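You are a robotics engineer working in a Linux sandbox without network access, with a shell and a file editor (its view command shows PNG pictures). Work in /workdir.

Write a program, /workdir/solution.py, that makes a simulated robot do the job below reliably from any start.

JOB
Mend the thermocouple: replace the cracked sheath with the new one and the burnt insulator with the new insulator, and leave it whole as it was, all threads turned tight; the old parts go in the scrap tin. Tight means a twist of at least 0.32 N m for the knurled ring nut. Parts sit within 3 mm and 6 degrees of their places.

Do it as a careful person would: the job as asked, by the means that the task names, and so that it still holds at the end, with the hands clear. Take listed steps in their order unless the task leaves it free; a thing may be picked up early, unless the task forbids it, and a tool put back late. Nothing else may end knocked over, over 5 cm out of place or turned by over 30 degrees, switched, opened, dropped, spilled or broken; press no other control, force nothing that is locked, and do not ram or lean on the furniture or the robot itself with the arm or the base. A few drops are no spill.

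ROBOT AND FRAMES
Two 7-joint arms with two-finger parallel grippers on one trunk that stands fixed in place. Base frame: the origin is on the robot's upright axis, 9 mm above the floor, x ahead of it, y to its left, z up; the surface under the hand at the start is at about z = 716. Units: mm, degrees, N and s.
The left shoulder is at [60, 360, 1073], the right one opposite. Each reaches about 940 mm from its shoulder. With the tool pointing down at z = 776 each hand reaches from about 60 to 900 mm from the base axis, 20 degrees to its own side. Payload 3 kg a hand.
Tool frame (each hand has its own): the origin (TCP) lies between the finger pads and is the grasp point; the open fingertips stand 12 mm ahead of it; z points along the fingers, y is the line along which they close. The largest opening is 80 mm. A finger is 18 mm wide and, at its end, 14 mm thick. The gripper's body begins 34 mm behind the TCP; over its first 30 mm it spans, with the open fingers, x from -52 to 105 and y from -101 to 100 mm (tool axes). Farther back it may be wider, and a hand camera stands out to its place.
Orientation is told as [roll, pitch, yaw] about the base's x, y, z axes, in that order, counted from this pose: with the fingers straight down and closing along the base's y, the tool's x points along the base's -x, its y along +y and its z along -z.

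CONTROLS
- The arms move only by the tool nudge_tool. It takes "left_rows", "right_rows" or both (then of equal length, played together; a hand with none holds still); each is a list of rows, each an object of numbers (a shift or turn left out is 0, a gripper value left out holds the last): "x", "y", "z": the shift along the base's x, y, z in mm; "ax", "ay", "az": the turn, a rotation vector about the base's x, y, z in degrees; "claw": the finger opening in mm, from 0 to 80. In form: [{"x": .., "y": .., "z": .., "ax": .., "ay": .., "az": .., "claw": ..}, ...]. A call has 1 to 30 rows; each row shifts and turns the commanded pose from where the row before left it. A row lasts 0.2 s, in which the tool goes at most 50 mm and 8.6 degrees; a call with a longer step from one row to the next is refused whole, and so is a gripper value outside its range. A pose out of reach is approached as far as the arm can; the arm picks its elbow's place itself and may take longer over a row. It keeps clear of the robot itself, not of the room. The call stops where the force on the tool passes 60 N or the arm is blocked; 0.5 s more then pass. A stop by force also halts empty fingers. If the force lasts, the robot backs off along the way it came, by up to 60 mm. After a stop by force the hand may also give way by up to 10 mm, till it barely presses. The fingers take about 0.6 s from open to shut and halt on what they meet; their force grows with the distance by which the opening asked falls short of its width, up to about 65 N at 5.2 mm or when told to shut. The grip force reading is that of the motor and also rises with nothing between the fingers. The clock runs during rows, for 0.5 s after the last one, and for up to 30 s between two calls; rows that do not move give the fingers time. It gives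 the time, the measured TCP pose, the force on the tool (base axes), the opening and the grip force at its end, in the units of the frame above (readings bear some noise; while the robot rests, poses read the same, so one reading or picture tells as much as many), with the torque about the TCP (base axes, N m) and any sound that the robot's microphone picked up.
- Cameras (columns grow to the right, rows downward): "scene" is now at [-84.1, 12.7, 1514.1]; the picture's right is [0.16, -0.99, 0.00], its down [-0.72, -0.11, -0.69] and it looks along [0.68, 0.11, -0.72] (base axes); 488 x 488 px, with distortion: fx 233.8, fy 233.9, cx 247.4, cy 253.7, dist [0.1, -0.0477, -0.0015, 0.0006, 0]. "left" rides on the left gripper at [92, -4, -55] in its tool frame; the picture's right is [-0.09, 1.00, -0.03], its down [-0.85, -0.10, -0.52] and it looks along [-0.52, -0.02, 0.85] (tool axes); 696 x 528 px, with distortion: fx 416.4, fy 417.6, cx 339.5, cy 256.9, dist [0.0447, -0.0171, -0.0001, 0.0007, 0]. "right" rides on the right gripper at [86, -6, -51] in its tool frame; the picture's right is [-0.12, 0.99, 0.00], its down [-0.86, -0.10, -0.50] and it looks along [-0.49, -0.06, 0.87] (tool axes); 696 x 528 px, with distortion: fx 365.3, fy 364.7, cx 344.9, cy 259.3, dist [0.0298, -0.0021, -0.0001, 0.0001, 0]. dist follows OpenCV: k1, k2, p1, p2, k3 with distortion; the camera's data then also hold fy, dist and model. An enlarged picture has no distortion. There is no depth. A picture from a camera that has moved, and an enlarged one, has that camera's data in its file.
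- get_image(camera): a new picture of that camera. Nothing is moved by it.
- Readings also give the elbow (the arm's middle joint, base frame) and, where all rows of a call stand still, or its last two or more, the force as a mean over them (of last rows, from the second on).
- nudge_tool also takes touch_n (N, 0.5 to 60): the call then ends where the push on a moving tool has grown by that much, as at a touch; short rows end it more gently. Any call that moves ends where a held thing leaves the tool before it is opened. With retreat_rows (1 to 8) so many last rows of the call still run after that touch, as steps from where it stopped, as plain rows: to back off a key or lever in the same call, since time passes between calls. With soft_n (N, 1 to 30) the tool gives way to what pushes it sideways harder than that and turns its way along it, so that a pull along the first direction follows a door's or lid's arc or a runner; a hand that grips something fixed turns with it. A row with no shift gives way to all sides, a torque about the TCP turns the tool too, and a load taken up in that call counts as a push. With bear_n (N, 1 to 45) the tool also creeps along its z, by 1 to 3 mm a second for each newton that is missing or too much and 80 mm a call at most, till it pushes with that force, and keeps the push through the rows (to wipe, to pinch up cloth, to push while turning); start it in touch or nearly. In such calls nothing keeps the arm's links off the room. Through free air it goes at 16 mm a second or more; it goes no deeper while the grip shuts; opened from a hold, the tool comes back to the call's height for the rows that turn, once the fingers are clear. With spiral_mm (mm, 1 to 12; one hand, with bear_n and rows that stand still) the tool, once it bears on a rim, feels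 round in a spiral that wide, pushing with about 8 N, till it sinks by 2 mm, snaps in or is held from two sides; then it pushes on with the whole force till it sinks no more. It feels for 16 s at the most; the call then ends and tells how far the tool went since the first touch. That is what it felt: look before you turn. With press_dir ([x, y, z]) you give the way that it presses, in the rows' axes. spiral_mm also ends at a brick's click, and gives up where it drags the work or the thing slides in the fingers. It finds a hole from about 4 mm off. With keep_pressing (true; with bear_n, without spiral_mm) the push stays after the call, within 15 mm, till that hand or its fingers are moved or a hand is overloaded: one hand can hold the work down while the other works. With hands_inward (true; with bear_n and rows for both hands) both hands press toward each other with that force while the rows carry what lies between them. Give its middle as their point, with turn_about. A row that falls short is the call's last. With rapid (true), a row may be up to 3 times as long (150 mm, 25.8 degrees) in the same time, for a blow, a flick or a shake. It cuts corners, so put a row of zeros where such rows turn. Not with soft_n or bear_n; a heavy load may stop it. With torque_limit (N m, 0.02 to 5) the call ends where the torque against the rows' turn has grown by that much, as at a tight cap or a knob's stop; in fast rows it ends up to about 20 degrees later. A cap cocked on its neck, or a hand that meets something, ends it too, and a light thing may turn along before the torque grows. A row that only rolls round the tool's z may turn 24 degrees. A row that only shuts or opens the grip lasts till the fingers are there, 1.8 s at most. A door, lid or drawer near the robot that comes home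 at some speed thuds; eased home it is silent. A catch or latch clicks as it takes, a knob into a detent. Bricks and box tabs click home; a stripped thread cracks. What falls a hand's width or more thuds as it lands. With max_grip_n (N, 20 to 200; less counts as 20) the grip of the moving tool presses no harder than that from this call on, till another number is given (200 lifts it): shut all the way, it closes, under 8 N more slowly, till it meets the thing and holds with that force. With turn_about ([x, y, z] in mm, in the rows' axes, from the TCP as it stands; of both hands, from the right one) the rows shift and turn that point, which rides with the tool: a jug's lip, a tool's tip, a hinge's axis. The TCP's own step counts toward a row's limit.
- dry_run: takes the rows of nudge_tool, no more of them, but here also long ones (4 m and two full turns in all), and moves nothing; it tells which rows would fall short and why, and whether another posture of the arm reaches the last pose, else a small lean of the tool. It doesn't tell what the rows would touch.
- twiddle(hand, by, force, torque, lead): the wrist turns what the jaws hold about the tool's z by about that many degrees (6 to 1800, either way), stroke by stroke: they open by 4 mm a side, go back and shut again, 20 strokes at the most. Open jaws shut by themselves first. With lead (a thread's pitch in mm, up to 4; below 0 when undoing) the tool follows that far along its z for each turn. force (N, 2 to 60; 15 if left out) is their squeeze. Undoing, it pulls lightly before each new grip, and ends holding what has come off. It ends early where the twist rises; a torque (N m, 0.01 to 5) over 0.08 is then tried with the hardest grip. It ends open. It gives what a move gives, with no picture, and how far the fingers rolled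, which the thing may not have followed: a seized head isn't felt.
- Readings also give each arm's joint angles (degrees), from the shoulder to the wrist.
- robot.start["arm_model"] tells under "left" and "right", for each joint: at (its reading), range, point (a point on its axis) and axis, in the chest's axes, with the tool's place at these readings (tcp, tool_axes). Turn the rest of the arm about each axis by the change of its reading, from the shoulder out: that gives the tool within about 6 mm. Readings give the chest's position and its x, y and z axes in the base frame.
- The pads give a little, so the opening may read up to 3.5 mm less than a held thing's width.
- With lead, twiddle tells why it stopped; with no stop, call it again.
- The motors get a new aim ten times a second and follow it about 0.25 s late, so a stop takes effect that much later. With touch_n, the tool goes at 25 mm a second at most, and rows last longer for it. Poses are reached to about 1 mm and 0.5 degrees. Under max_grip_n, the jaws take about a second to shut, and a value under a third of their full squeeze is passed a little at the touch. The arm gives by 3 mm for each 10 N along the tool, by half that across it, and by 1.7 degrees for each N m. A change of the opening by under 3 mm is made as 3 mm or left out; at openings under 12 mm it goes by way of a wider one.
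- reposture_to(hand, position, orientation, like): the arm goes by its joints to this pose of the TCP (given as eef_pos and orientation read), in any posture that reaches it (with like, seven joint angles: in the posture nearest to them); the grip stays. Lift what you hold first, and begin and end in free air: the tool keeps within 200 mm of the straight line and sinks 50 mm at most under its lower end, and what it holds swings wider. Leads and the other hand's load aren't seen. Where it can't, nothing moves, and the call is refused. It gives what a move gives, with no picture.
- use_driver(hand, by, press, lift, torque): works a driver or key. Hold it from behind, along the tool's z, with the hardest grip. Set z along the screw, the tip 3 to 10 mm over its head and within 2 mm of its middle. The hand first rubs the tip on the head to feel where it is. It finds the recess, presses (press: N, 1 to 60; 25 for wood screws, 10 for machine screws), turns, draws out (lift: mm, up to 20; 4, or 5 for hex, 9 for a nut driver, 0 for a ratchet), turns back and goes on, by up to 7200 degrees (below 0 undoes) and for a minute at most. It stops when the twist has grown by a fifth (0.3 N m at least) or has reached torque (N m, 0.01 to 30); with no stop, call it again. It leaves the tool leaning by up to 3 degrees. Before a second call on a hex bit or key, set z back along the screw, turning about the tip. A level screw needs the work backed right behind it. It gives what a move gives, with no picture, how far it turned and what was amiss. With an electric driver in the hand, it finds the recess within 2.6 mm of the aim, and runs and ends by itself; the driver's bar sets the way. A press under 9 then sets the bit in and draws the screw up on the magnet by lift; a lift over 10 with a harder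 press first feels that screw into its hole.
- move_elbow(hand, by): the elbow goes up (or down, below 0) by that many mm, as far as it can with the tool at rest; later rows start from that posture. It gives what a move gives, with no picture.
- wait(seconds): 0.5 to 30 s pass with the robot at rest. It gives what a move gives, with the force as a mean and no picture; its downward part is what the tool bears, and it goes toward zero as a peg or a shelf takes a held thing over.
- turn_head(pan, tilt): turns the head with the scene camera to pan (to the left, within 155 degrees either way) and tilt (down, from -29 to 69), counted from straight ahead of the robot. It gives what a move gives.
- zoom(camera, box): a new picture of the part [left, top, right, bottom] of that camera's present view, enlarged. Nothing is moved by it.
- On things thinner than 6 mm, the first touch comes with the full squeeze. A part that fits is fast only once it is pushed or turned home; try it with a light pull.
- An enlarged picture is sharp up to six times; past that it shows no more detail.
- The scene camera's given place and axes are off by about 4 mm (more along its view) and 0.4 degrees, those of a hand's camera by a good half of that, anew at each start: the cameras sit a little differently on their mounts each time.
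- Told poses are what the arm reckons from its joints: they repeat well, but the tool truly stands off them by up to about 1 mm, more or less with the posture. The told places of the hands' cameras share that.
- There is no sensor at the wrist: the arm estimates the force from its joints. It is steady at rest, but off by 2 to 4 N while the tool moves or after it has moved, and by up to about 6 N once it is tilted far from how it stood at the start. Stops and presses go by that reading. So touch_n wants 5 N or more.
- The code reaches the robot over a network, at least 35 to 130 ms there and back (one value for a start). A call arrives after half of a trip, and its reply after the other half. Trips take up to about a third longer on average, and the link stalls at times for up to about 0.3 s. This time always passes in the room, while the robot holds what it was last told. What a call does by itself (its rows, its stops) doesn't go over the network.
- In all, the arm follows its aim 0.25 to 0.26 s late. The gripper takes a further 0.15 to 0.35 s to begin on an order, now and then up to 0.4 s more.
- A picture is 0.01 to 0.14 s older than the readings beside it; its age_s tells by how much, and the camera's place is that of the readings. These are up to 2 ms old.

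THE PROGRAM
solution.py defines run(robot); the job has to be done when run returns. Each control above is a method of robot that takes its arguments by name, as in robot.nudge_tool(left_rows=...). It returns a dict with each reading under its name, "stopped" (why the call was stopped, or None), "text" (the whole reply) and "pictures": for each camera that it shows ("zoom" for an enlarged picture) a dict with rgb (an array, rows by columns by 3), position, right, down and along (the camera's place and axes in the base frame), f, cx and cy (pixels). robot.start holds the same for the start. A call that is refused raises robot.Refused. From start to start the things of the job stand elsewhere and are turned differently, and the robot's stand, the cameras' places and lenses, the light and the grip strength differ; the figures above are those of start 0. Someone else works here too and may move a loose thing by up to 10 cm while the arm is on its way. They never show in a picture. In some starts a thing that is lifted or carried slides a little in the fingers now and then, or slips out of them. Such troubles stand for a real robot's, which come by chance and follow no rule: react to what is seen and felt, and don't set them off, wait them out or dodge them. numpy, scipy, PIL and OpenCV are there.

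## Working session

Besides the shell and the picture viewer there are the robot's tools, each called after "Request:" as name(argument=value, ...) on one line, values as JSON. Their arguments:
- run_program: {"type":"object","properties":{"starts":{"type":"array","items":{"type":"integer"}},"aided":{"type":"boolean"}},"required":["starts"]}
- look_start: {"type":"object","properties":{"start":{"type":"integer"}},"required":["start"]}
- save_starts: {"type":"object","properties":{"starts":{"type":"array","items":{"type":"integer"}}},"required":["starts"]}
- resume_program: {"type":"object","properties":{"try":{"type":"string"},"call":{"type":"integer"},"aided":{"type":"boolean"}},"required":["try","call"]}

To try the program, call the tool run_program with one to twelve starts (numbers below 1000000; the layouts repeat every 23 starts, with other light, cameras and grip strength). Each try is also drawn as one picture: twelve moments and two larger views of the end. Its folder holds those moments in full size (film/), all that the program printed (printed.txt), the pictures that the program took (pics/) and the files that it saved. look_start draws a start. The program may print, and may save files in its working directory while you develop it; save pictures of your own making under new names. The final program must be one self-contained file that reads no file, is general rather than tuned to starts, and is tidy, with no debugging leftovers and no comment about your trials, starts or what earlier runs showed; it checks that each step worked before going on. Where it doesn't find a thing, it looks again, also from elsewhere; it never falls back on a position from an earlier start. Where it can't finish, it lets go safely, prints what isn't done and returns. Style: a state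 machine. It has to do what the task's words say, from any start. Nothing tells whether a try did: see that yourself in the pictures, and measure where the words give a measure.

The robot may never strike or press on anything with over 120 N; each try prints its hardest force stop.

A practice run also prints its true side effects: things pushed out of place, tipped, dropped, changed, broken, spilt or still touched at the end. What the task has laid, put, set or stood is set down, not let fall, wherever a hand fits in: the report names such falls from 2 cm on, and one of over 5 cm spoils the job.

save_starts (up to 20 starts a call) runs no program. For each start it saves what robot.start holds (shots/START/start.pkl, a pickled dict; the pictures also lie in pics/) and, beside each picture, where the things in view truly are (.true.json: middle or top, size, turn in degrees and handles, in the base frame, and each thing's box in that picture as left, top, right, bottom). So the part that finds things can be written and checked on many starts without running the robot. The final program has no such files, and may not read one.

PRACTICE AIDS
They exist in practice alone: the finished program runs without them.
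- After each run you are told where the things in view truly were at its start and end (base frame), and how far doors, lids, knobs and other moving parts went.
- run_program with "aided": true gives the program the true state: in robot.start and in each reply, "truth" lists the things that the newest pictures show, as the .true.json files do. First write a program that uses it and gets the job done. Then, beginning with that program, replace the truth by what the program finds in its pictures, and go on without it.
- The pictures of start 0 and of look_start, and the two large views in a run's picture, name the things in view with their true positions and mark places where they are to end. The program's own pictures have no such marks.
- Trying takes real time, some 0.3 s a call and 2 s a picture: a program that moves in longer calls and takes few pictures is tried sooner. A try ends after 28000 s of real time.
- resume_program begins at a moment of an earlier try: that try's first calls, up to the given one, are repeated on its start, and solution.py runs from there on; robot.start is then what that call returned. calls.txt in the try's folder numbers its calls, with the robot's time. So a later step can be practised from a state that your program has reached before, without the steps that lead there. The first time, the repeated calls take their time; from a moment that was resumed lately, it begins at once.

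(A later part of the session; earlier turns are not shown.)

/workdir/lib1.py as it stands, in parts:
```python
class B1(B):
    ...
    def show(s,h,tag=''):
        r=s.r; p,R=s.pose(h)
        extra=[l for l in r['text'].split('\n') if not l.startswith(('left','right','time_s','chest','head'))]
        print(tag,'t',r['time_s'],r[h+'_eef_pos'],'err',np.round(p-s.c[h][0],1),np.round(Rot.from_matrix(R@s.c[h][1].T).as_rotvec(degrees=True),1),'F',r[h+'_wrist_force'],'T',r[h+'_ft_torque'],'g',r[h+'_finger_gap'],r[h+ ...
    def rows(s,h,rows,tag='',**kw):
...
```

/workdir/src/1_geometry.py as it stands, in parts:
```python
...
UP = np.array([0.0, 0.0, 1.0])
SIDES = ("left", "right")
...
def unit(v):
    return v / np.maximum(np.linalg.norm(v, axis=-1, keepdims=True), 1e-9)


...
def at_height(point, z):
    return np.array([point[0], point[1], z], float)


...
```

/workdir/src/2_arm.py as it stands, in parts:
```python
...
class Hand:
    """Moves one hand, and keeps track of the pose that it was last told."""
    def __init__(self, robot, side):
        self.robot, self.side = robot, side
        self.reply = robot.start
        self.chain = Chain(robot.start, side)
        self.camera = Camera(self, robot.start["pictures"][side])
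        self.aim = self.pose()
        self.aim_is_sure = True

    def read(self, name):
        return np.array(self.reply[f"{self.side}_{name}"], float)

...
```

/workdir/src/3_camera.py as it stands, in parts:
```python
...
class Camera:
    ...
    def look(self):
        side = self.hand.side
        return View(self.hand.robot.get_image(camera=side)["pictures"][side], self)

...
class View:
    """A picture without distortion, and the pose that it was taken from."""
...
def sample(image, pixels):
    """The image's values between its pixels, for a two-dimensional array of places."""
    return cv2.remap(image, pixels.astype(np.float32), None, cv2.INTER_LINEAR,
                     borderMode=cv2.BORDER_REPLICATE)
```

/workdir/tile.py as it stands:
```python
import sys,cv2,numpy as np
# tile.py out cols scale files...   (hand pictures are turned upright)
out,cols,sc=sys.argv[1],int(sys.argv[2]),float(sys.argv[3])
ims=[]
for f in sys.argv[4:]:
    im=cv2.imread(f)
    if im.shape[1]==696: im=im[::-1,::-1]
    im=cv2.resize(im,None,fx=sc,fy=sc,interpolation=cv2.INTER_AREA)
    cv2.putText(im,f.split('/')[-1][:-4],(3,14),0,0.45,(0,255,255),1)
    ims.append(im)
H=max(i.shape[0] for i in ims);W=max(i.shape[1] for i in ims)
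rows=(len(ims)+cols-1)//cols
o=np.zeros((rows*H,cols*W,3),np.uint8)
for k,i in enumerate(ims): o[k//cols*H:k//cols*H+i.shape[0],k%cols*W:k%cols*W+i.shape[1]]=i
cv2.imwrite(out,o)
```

View /workdir/v/t.jpg

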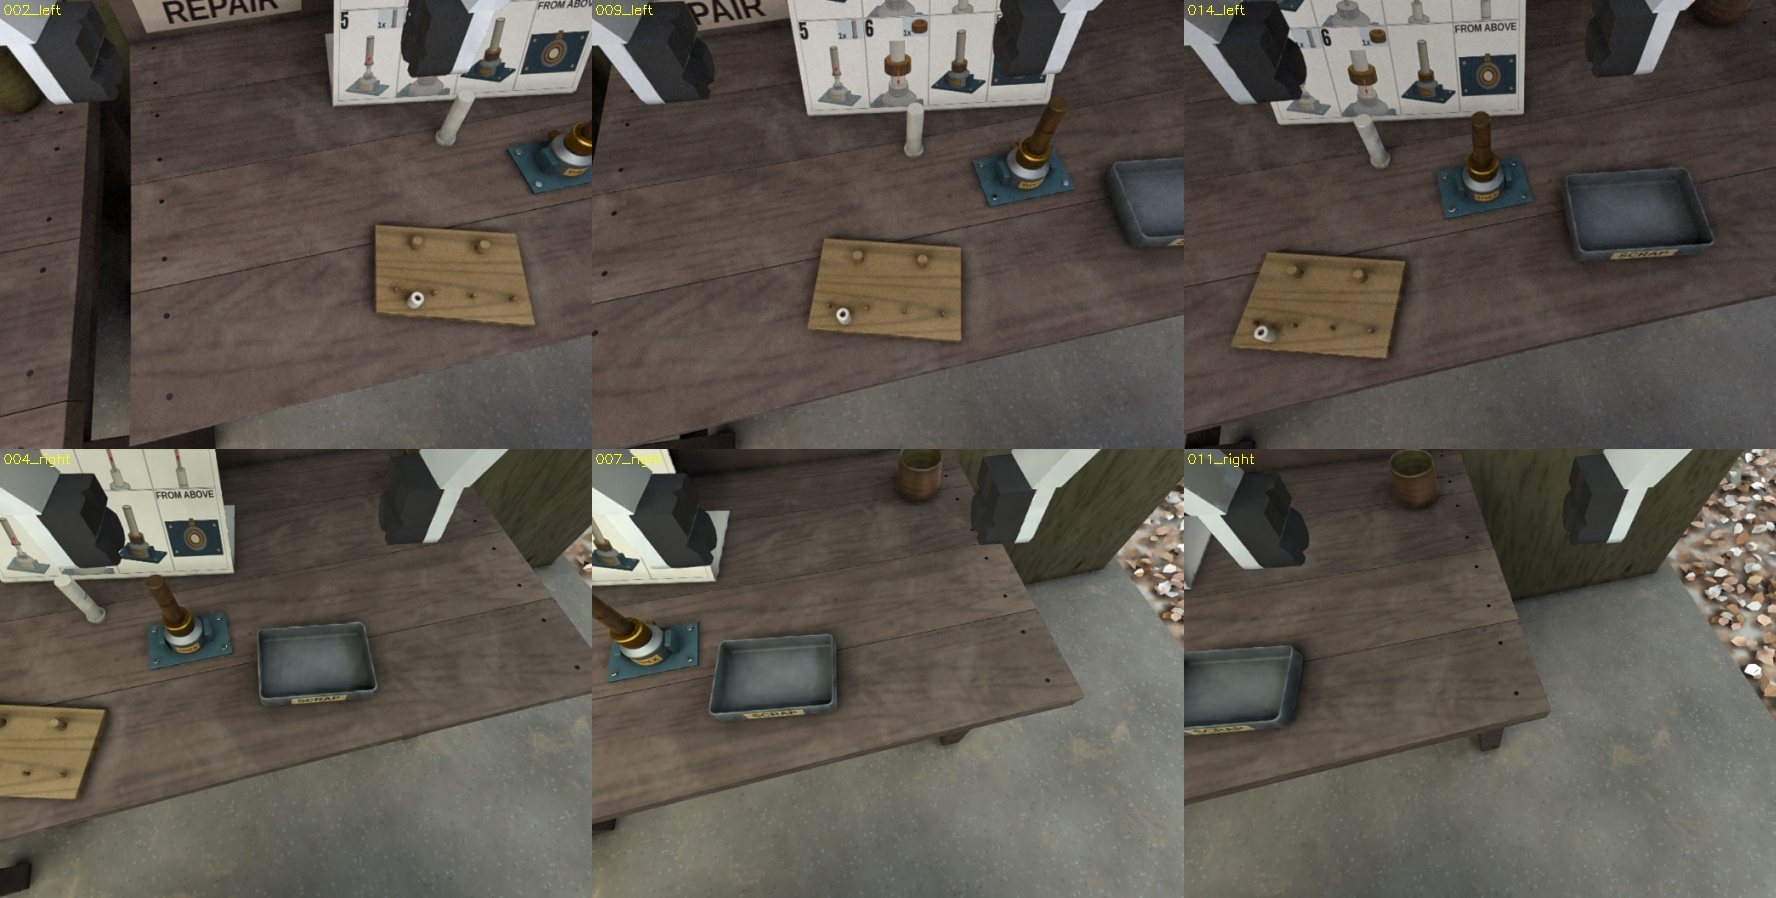

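View /workdir/v/t2.jpg

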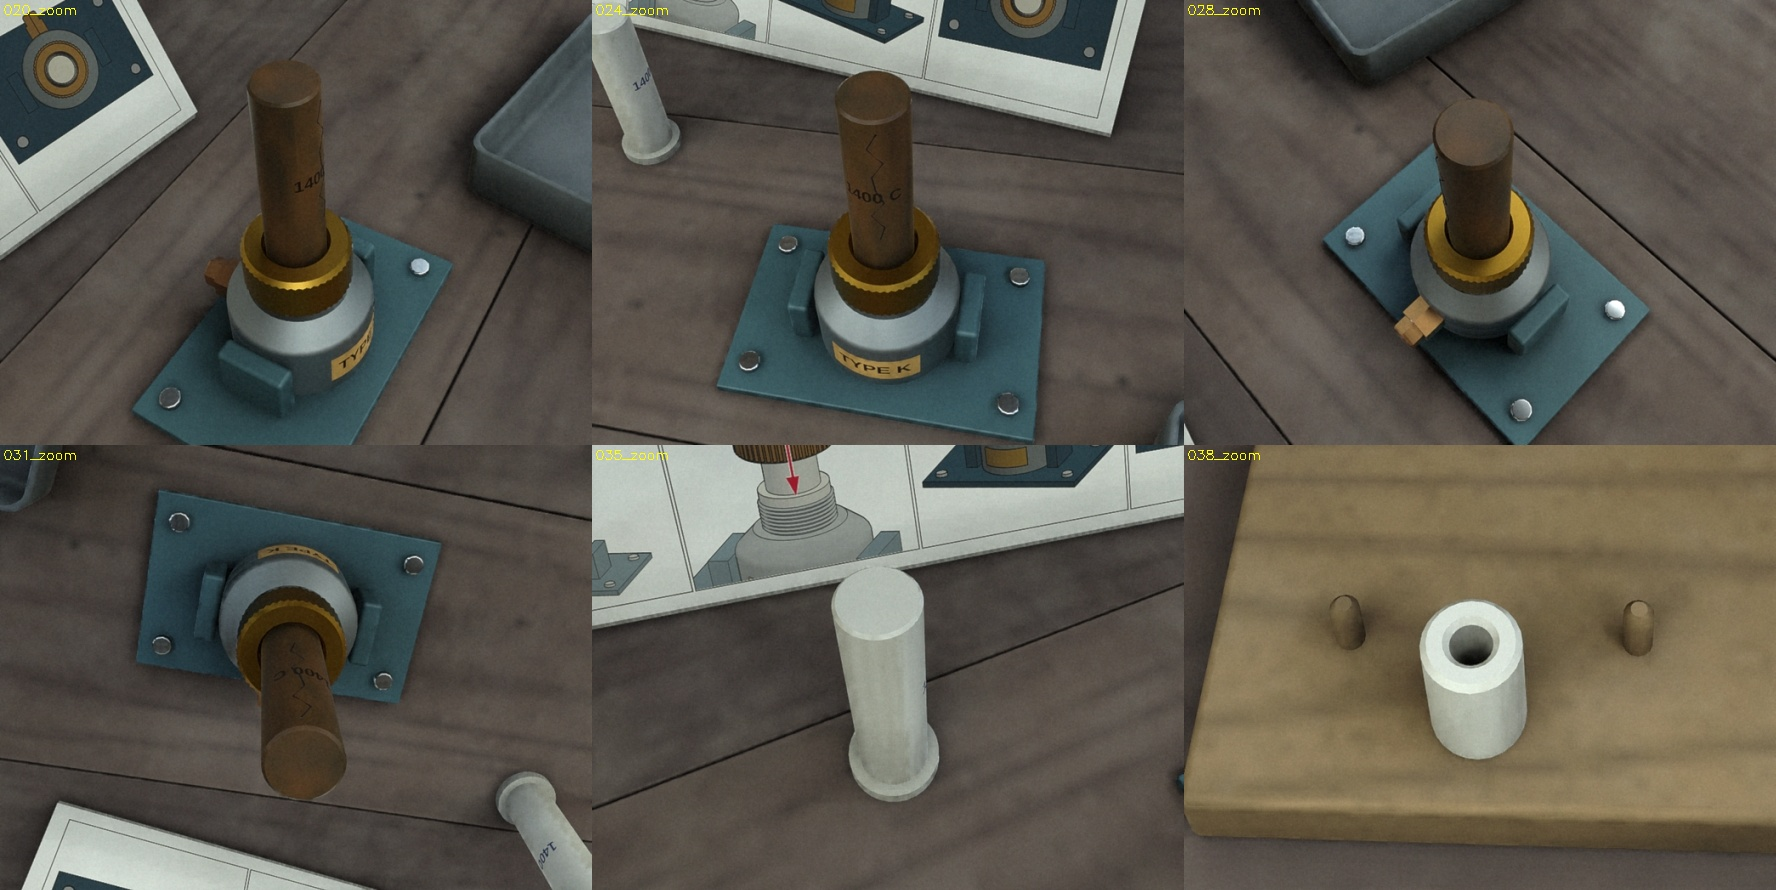

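```bash
cd /workdir && cat > off.py <<'EOF'
"""Offline access to recorded tries."""
import pickle, glob, importlib, subprocess, sys, os, time
import numpy as np, cv2
src=''.join(open(f).read() for f in sorted(glob.glob('/workdir/src/*.py')))
open('/tmp/sol_off_%d.py'%os.getpid(),'w').write(src)
exec(compile(src,'/tmp/sol_off_%d.py'%os.getpid(),'exec'))
np.set_printoptions(precision=2,suppress=True,linewidth=200)
def records(d):
    f=open(d+'/rec.pkl','rb')
    while True:
        try: n,k,r=pickle.load(f)
        except EOFError: return
        if isinstance(r,dict):
            for p in r.get('pictures',{}).values(): p['rgb']=cv2.imdecode(p['rgb'],1)[...,::-1]
        yield n,k,r
class Fake: pass
def load(d):
    """hands, views (with .truth, .call), truth"""
    H=None; V=[]; T={}; call=-1
    for n,k,r in records(d):
        if not isinstance(r,dict): continue
        call+=1
        if H is None:
            R=Fake(); R.start=r; H={s:Hand(R,s) for s in SIDES}
        for t in r.get('truth') or []:
            if 'centre' in t: T[t['name']]=t
        for s in SIDES:
            if s+'_eef_pos' in r: H[s].reply=r
        if n in('get_image','zoom') and k['camera']!='scene':
            v=View(r['pictures']['zoom' if n=='zoom' else k['camera']],H[k['camera']].camera); v.truth=dict(T); v.call=call; v.kind=n; V.append(v)
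    return H,V,T
def ds(i): return load('/workdir/runs/%s_start%d'%('014' if i<12 else '015',i))
def mont(ims,cols,out='v/t.jpg',sc=1,labels=None,flip=True):
    o=[]
    for k,im in enumerate(ims):
        if im.ndim==2: im=np.dstack([im]*3)
        im=np.ascontiguousarray(im[::-1,::-1,::-1] if flip else im[...,::-1])
        if sc!=1: im=cv2.resize(im,None,fx=sc,fy=sc,interpolation=cv2.INTER_AREA)
        if labels: cv2.putText(im,str(labels[k]),(3,14),0,0.5,(0,255,255),1)
        o.append(im)
    H=max(i.shape[0] for i in o);W=max(i.shape[1] for i in o);rows=(len(o)+cols-1)//cols
    m=np.zeros((rows*H,cols*W,3),np.uint8)
    for k,i in enumerate(o): m[k//cols*H:k//cols*H+i.shape[0],k%cols*W:k%cols*W+i.shape[1]]=i
    cv2.imwrite(out,m)
EOF
cat > /tmp/a.py <<'EOF'
from off import *
ims=[]
for i in range(23):
    H,V,T=ds(i)
    if i==0:
        for t in T.values(): print(t)
    N=np.array(T['knurled ring nut']['centre'])
    v=min(V[:6],key=lambda v:abs(v.pad[1]-N[1]-60))
    ims.append(v.rgb)
mont(ims[:12],4,'v/t.jpg',0.7,list(range(12)))
mont(ims[12:],4,'v/t2.jpg',0.7,list(range(12,23)))
EOF
PYTHONPATH=. python /tmp/a.py
```

```text
Traceback (most recent call last):
  File "/tmp/a.py", line 1, in <module>
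    from off import *
  File "/workdir/off.py", line 3, in <module>
    import numpy as np, cv2
ModuleNotFoundError: No module named 'cv2'
```

View /workdir/v/t.jpg

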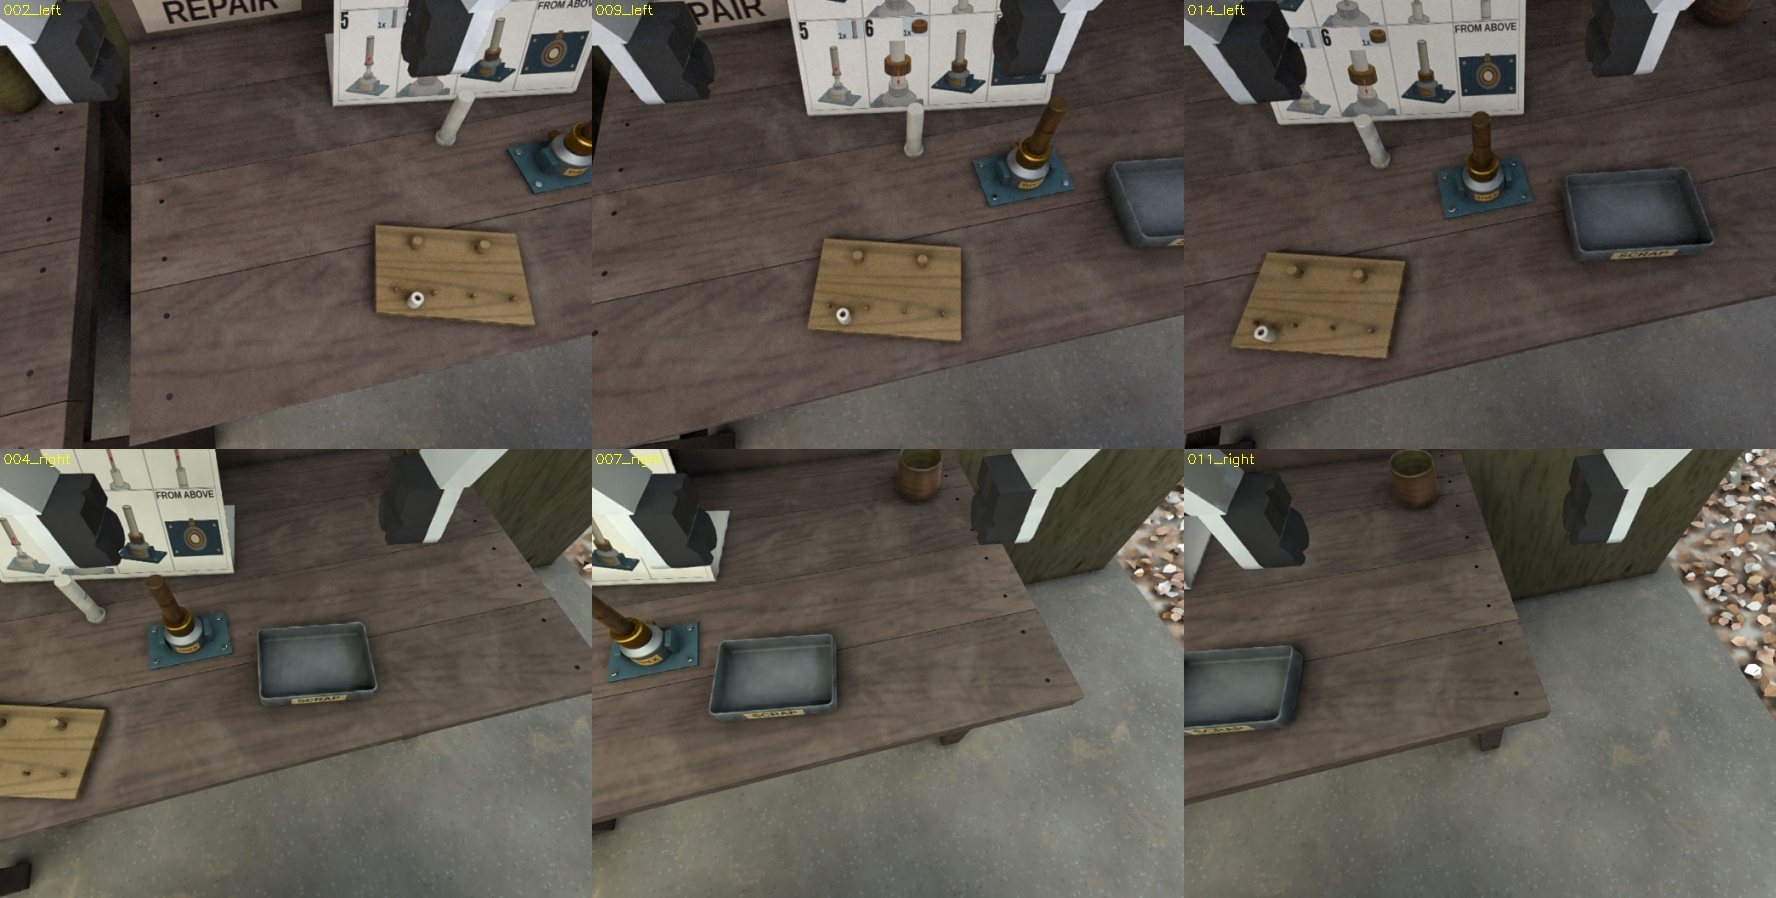

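View /workdir/v/t2.jpg

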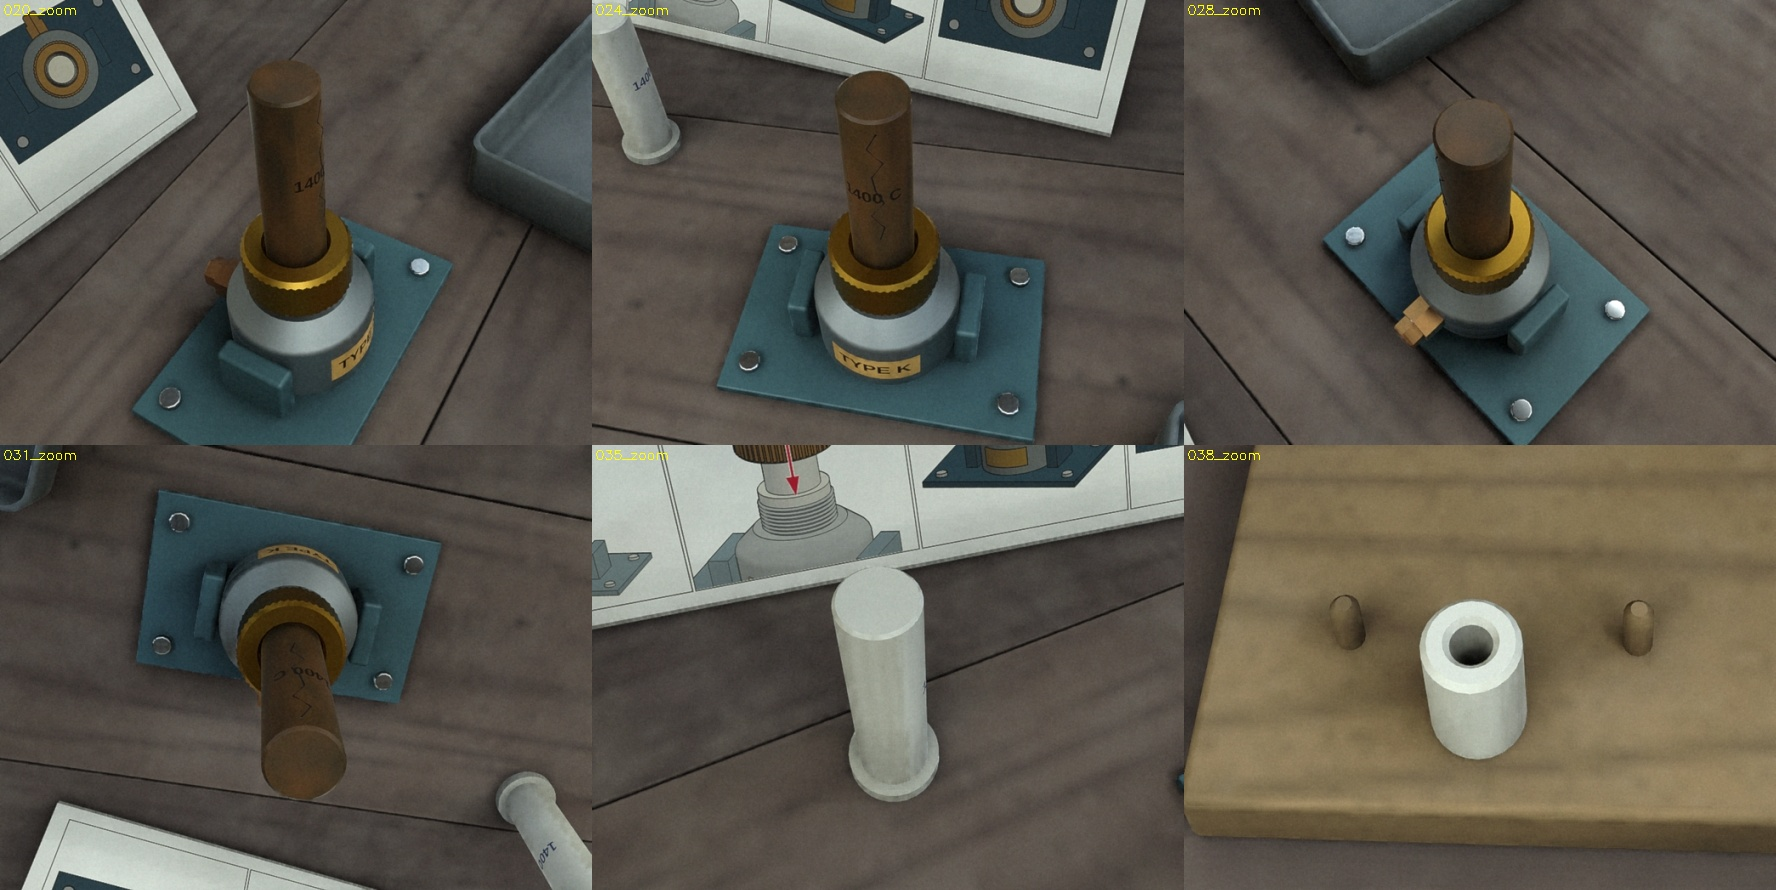

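```bash
cd /workdir && echo $PYTHONPATH; cat > py <<'EOF'
#!/bin/bash
PYTHONPATH=$PYTHONPATH:/workdir exec python "$@"
EOF
chmod +x py; ./py /tmp/a.py
```

```text
{'name': 'insulator', 'centre': [591.0, 337.0, 741.0], 'size': [15.0, 15.0, 23.0], 'yaw': 83.0, 'tilt': 0, 'foot_top_z': [730.0, 752.0]}
{'name': 'sheath', 'centre': [854.0, 221.0, 760.0], 'size': [31.0, 30.0, 88.0], 'yaw': 12.0, 'tilt': 0, 'foot_top_z': [716.0, 805.0]}
{'name': 'knurled ring nut', 'centre': [787.0, 62.0, 772.0], 'size': [43.0, 43.0, 20.0], 'yaw': -83.0, 'tilt': 0, 'foot_top_z': [763.0, 782.0]}
{'name': 'cracked sheath', 'centre': [787.0, 62.0, 816.0], 'size': [31.0, 30.0, 88.0], 'yaw': -83.0, 'tilt': 0, 'foot_top_z': [772.0, 860.0]}
{'name': 'peg board', 'centre': [628.0, 281.0, 731.0], 'size': [189.0, 123.0, 30.0], 'yaw': -100.0, 'tilt': 0, 'foot_top_z': [716.0, 747.0]}
{'name': 'scrap tin', 'centre': [711.0, -139.0, 733.0], 'size': [175.0, 123.0, 33.0], 'yaw': -92.0, 'tilt': 0, 'foot_top_z': [716.0, 750.0]}
{'name': 'leaflet', 'centre': [1028.0, 183.0, 846.0], 'size': [409.0, 188.0, 259.0], 'yaw': -93.0, 'tilt': 0, 'foot_top_z': [716.0, 975.0]}
```

View /workdir/v/t.jpg

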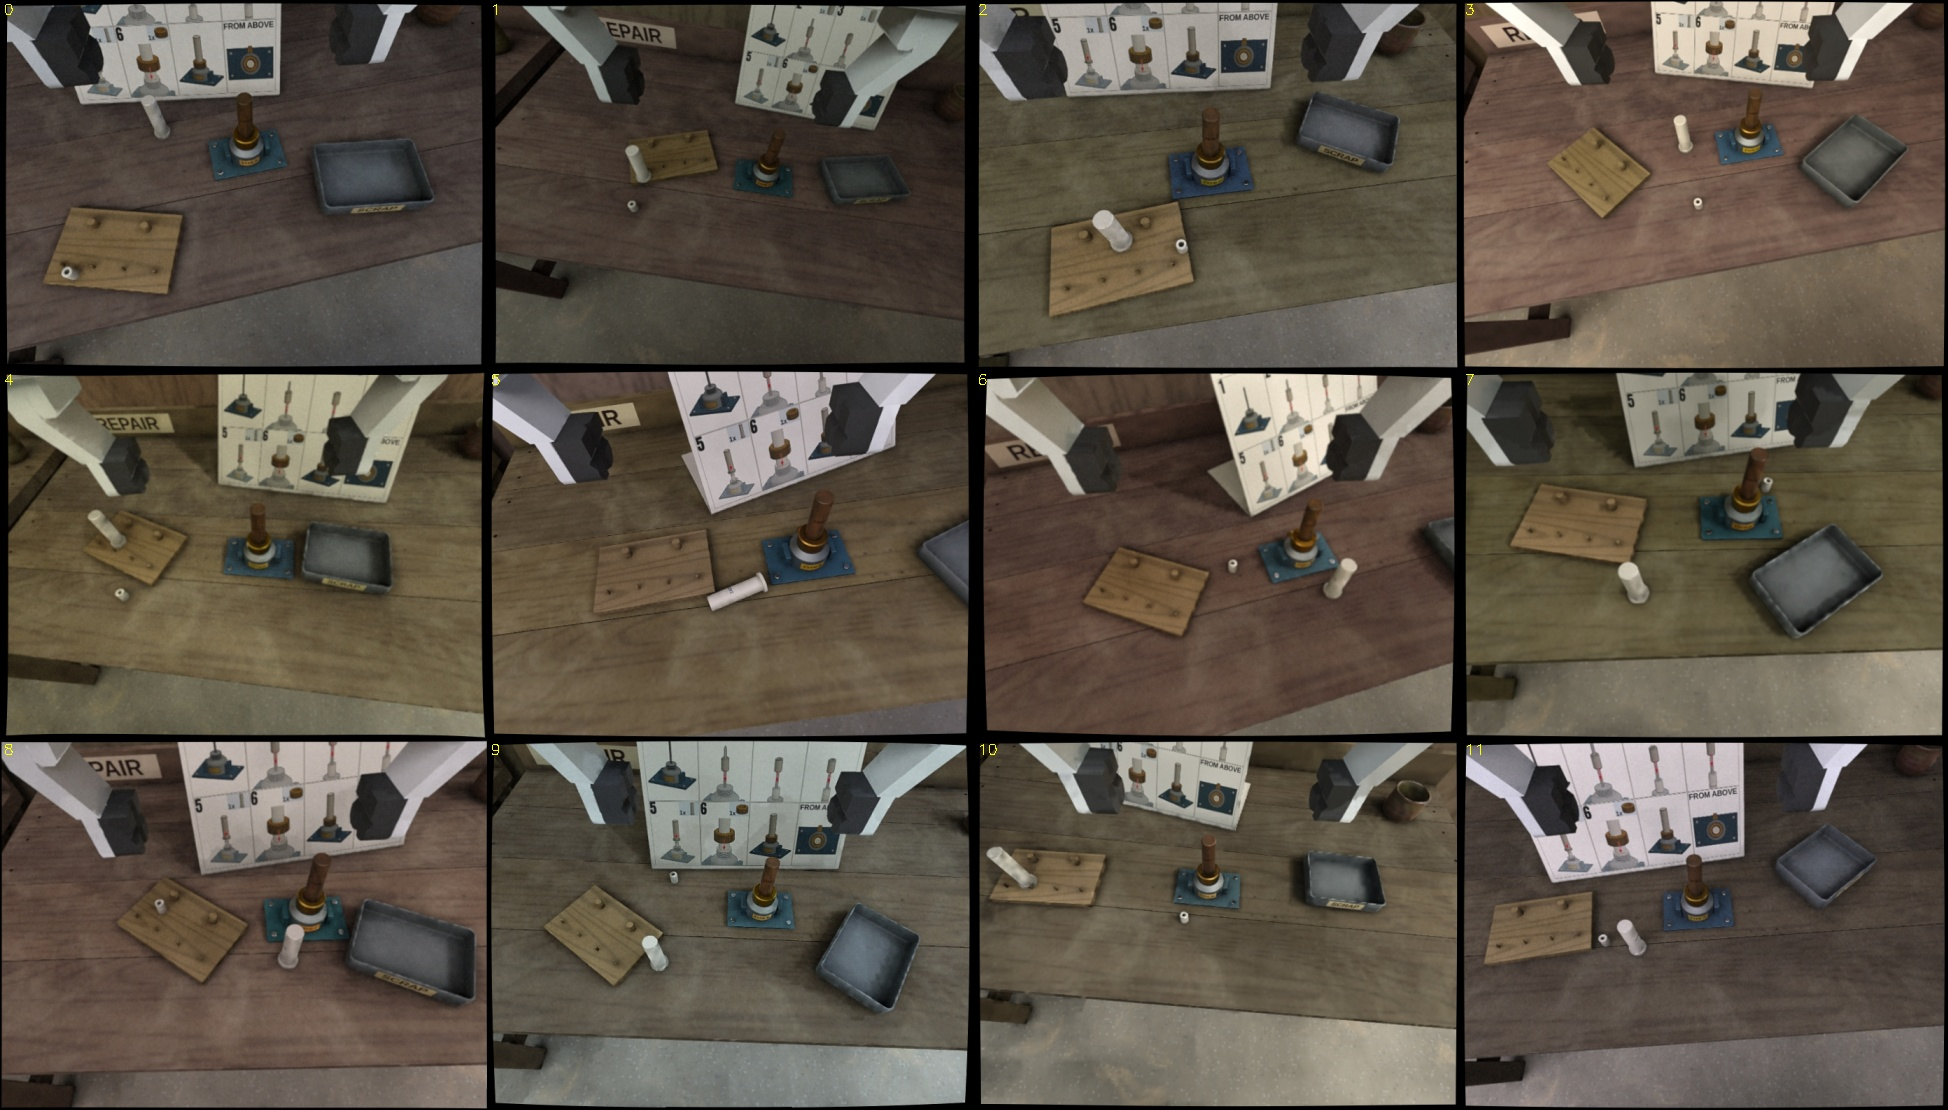

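View /workdir/v/t2.jpg

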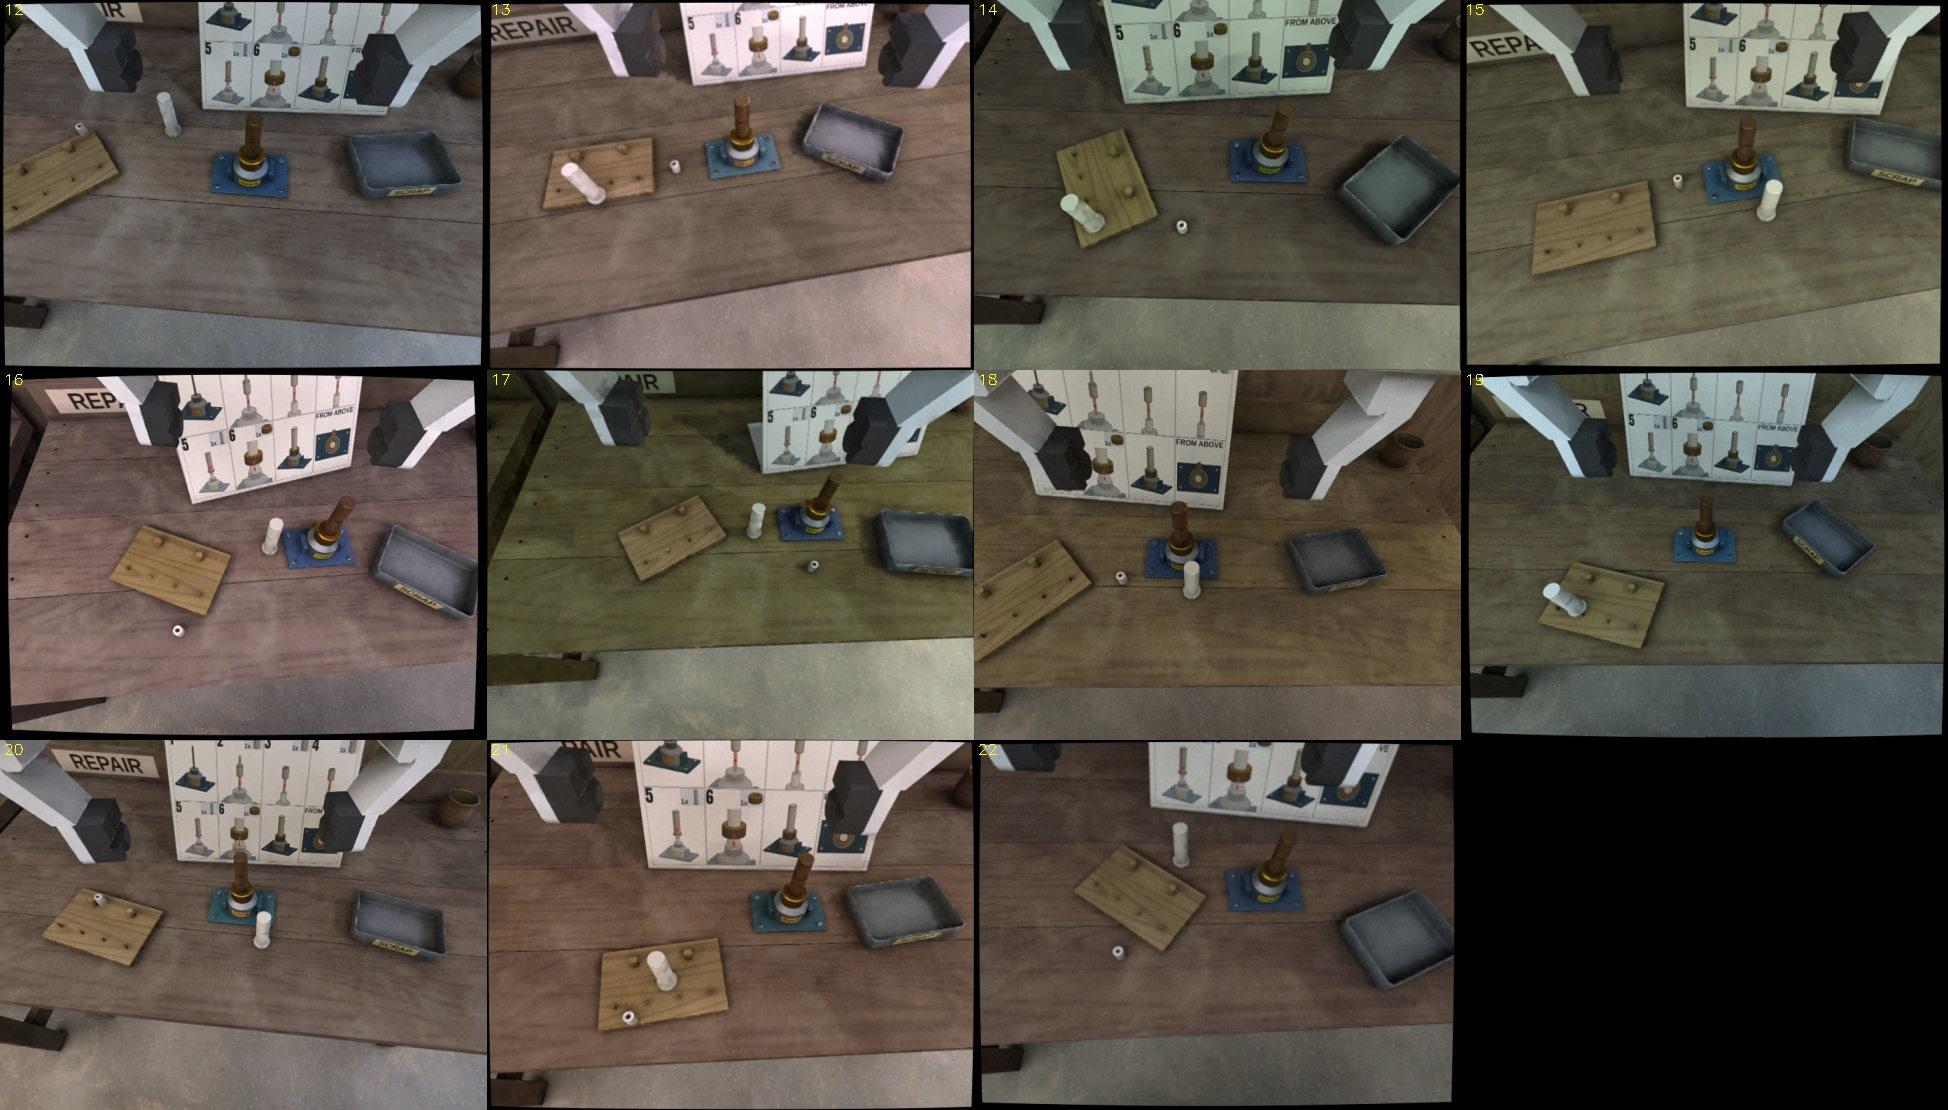

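```bash
cd /workdir; ls runs/009_start0/pics/*zoom.png runs/010_start0/pics/*zoom.png; python tile.py v/t.jpg 4 0.7 runs/009_start0/pics/*zoom.png runs/010_start0/pics/*zoom.png; cat runs/010_start0/pics/$(ls runs/010_start0/pics | grep zoom.json | head -1)
```

```text
runs/009_start0/pics/142_zoom.png
runs/009_start0/pics/257_zoom.png
runs/009_start0/pics/260_zoom.png
runs/009_start0/pics/263_zoom.png
runs/010_start0/pics/277_zoom.png
runs/010_start0/pics/279_zoom.png
runs/010_start0/pics/291_zoom.png
runs/010_start0/pics/303_zoom.png
runs/010_start0/pics/314_zoom.png
runs/010_start0/pics/317_zoom.png
{"position": [711.0, -326.4, 940.5], "right": [-0.8964, 0.4398, 0.055], "down": [0.2938, 0.4968, 0.8167], "along": [0.3318, 0.7482, -0.5745], "f": 985.3, "cx": 93.7, "cy": -84.9, "age_s": 0.05}
```

View /workdir/v/t.jpg

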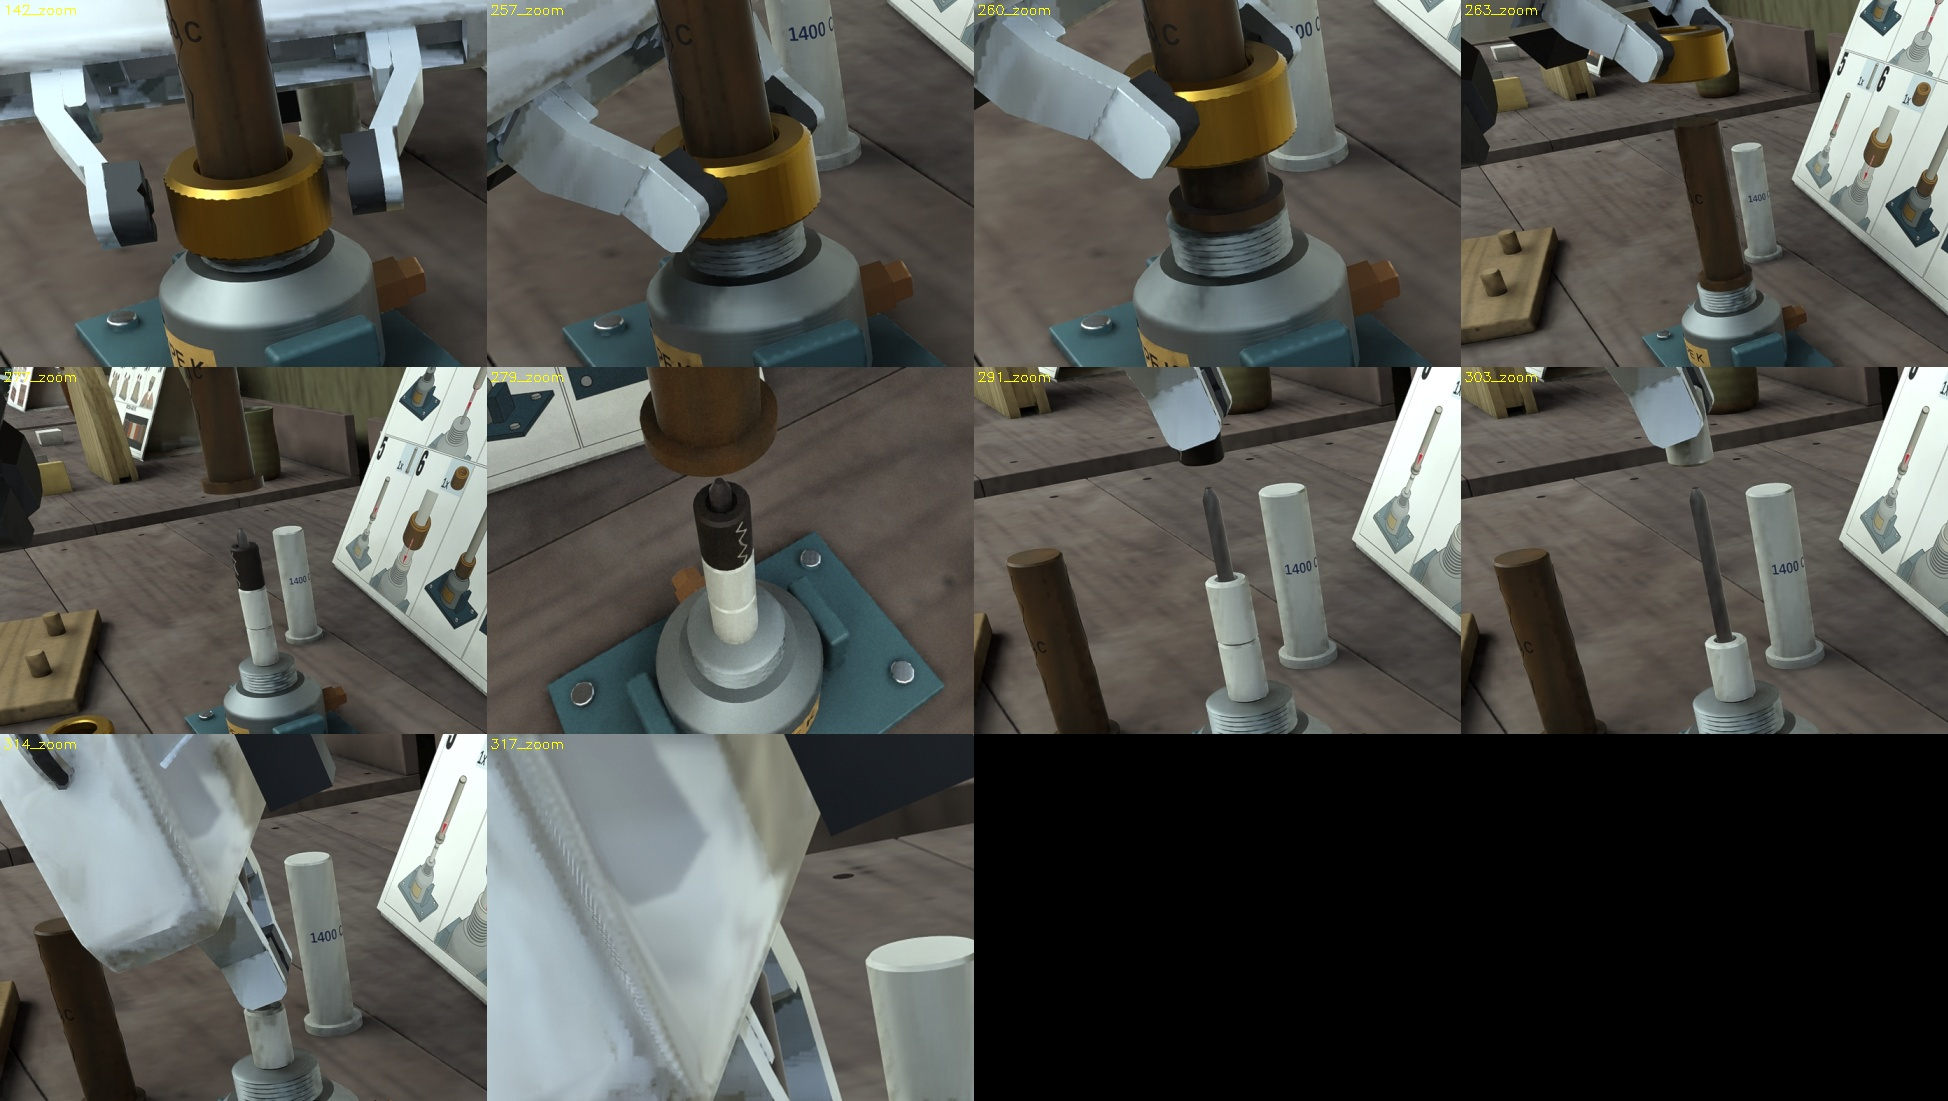

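```bash
cd /workdir && cat > /tmp/a.py <<'EOF'
from off import *
import json
def rect(f,N,z0,z1,R=40,k=9):
    j=json.load(open(f+'.json')); im=cv2.imread(f+'.png')[...,::-1]
    C=np.array(j['position']); A=np.column_stack([j[a] for a in('right','down','along')])
    d=unit(at_height(N-C,0)); e=np.cross(d,UP)
    u,z=np.meshgrid(np.arange(-R*k,R*k)/k,np.arange(z1*k,z0*k,-1)/k)
    P=N+u[...,None]*e+z[...,None]*UP; L=(P-C)@A; px=j['f']*L[...,:2]/L[...,2:]+[j['cx'],j['cy']]
    o=np.clip(sample(np.ascontiguousarray(im),px)*1.4,0,255).astype(np.uint8)
    for a in range(-R,R,5):
        for b in range(z0,z1,5): cv2.circle(o,((a+R)*k,(z1-b)*k),1,(255,0,0) if a%10 or b%10 else (0,255,0),-1)
    for b in range(z0,z1,10): cv2.putText(o,str(b),(2,(z1-b)*k),0,.5,(255,255,0))
    return o
N=np.array([787,62,716.4])
mont([rect('runs/009_start0/pics/260_zoom',N,10,100),rect('runs/010_start0/pics/291_zoom',N,45,135,20),rect('runs/009_start0/pics/142_zoom',N,10,100)],3,flip=False,sc=0.9)
EOF
./py /tmp/a.py
```

```text
(no output)
```

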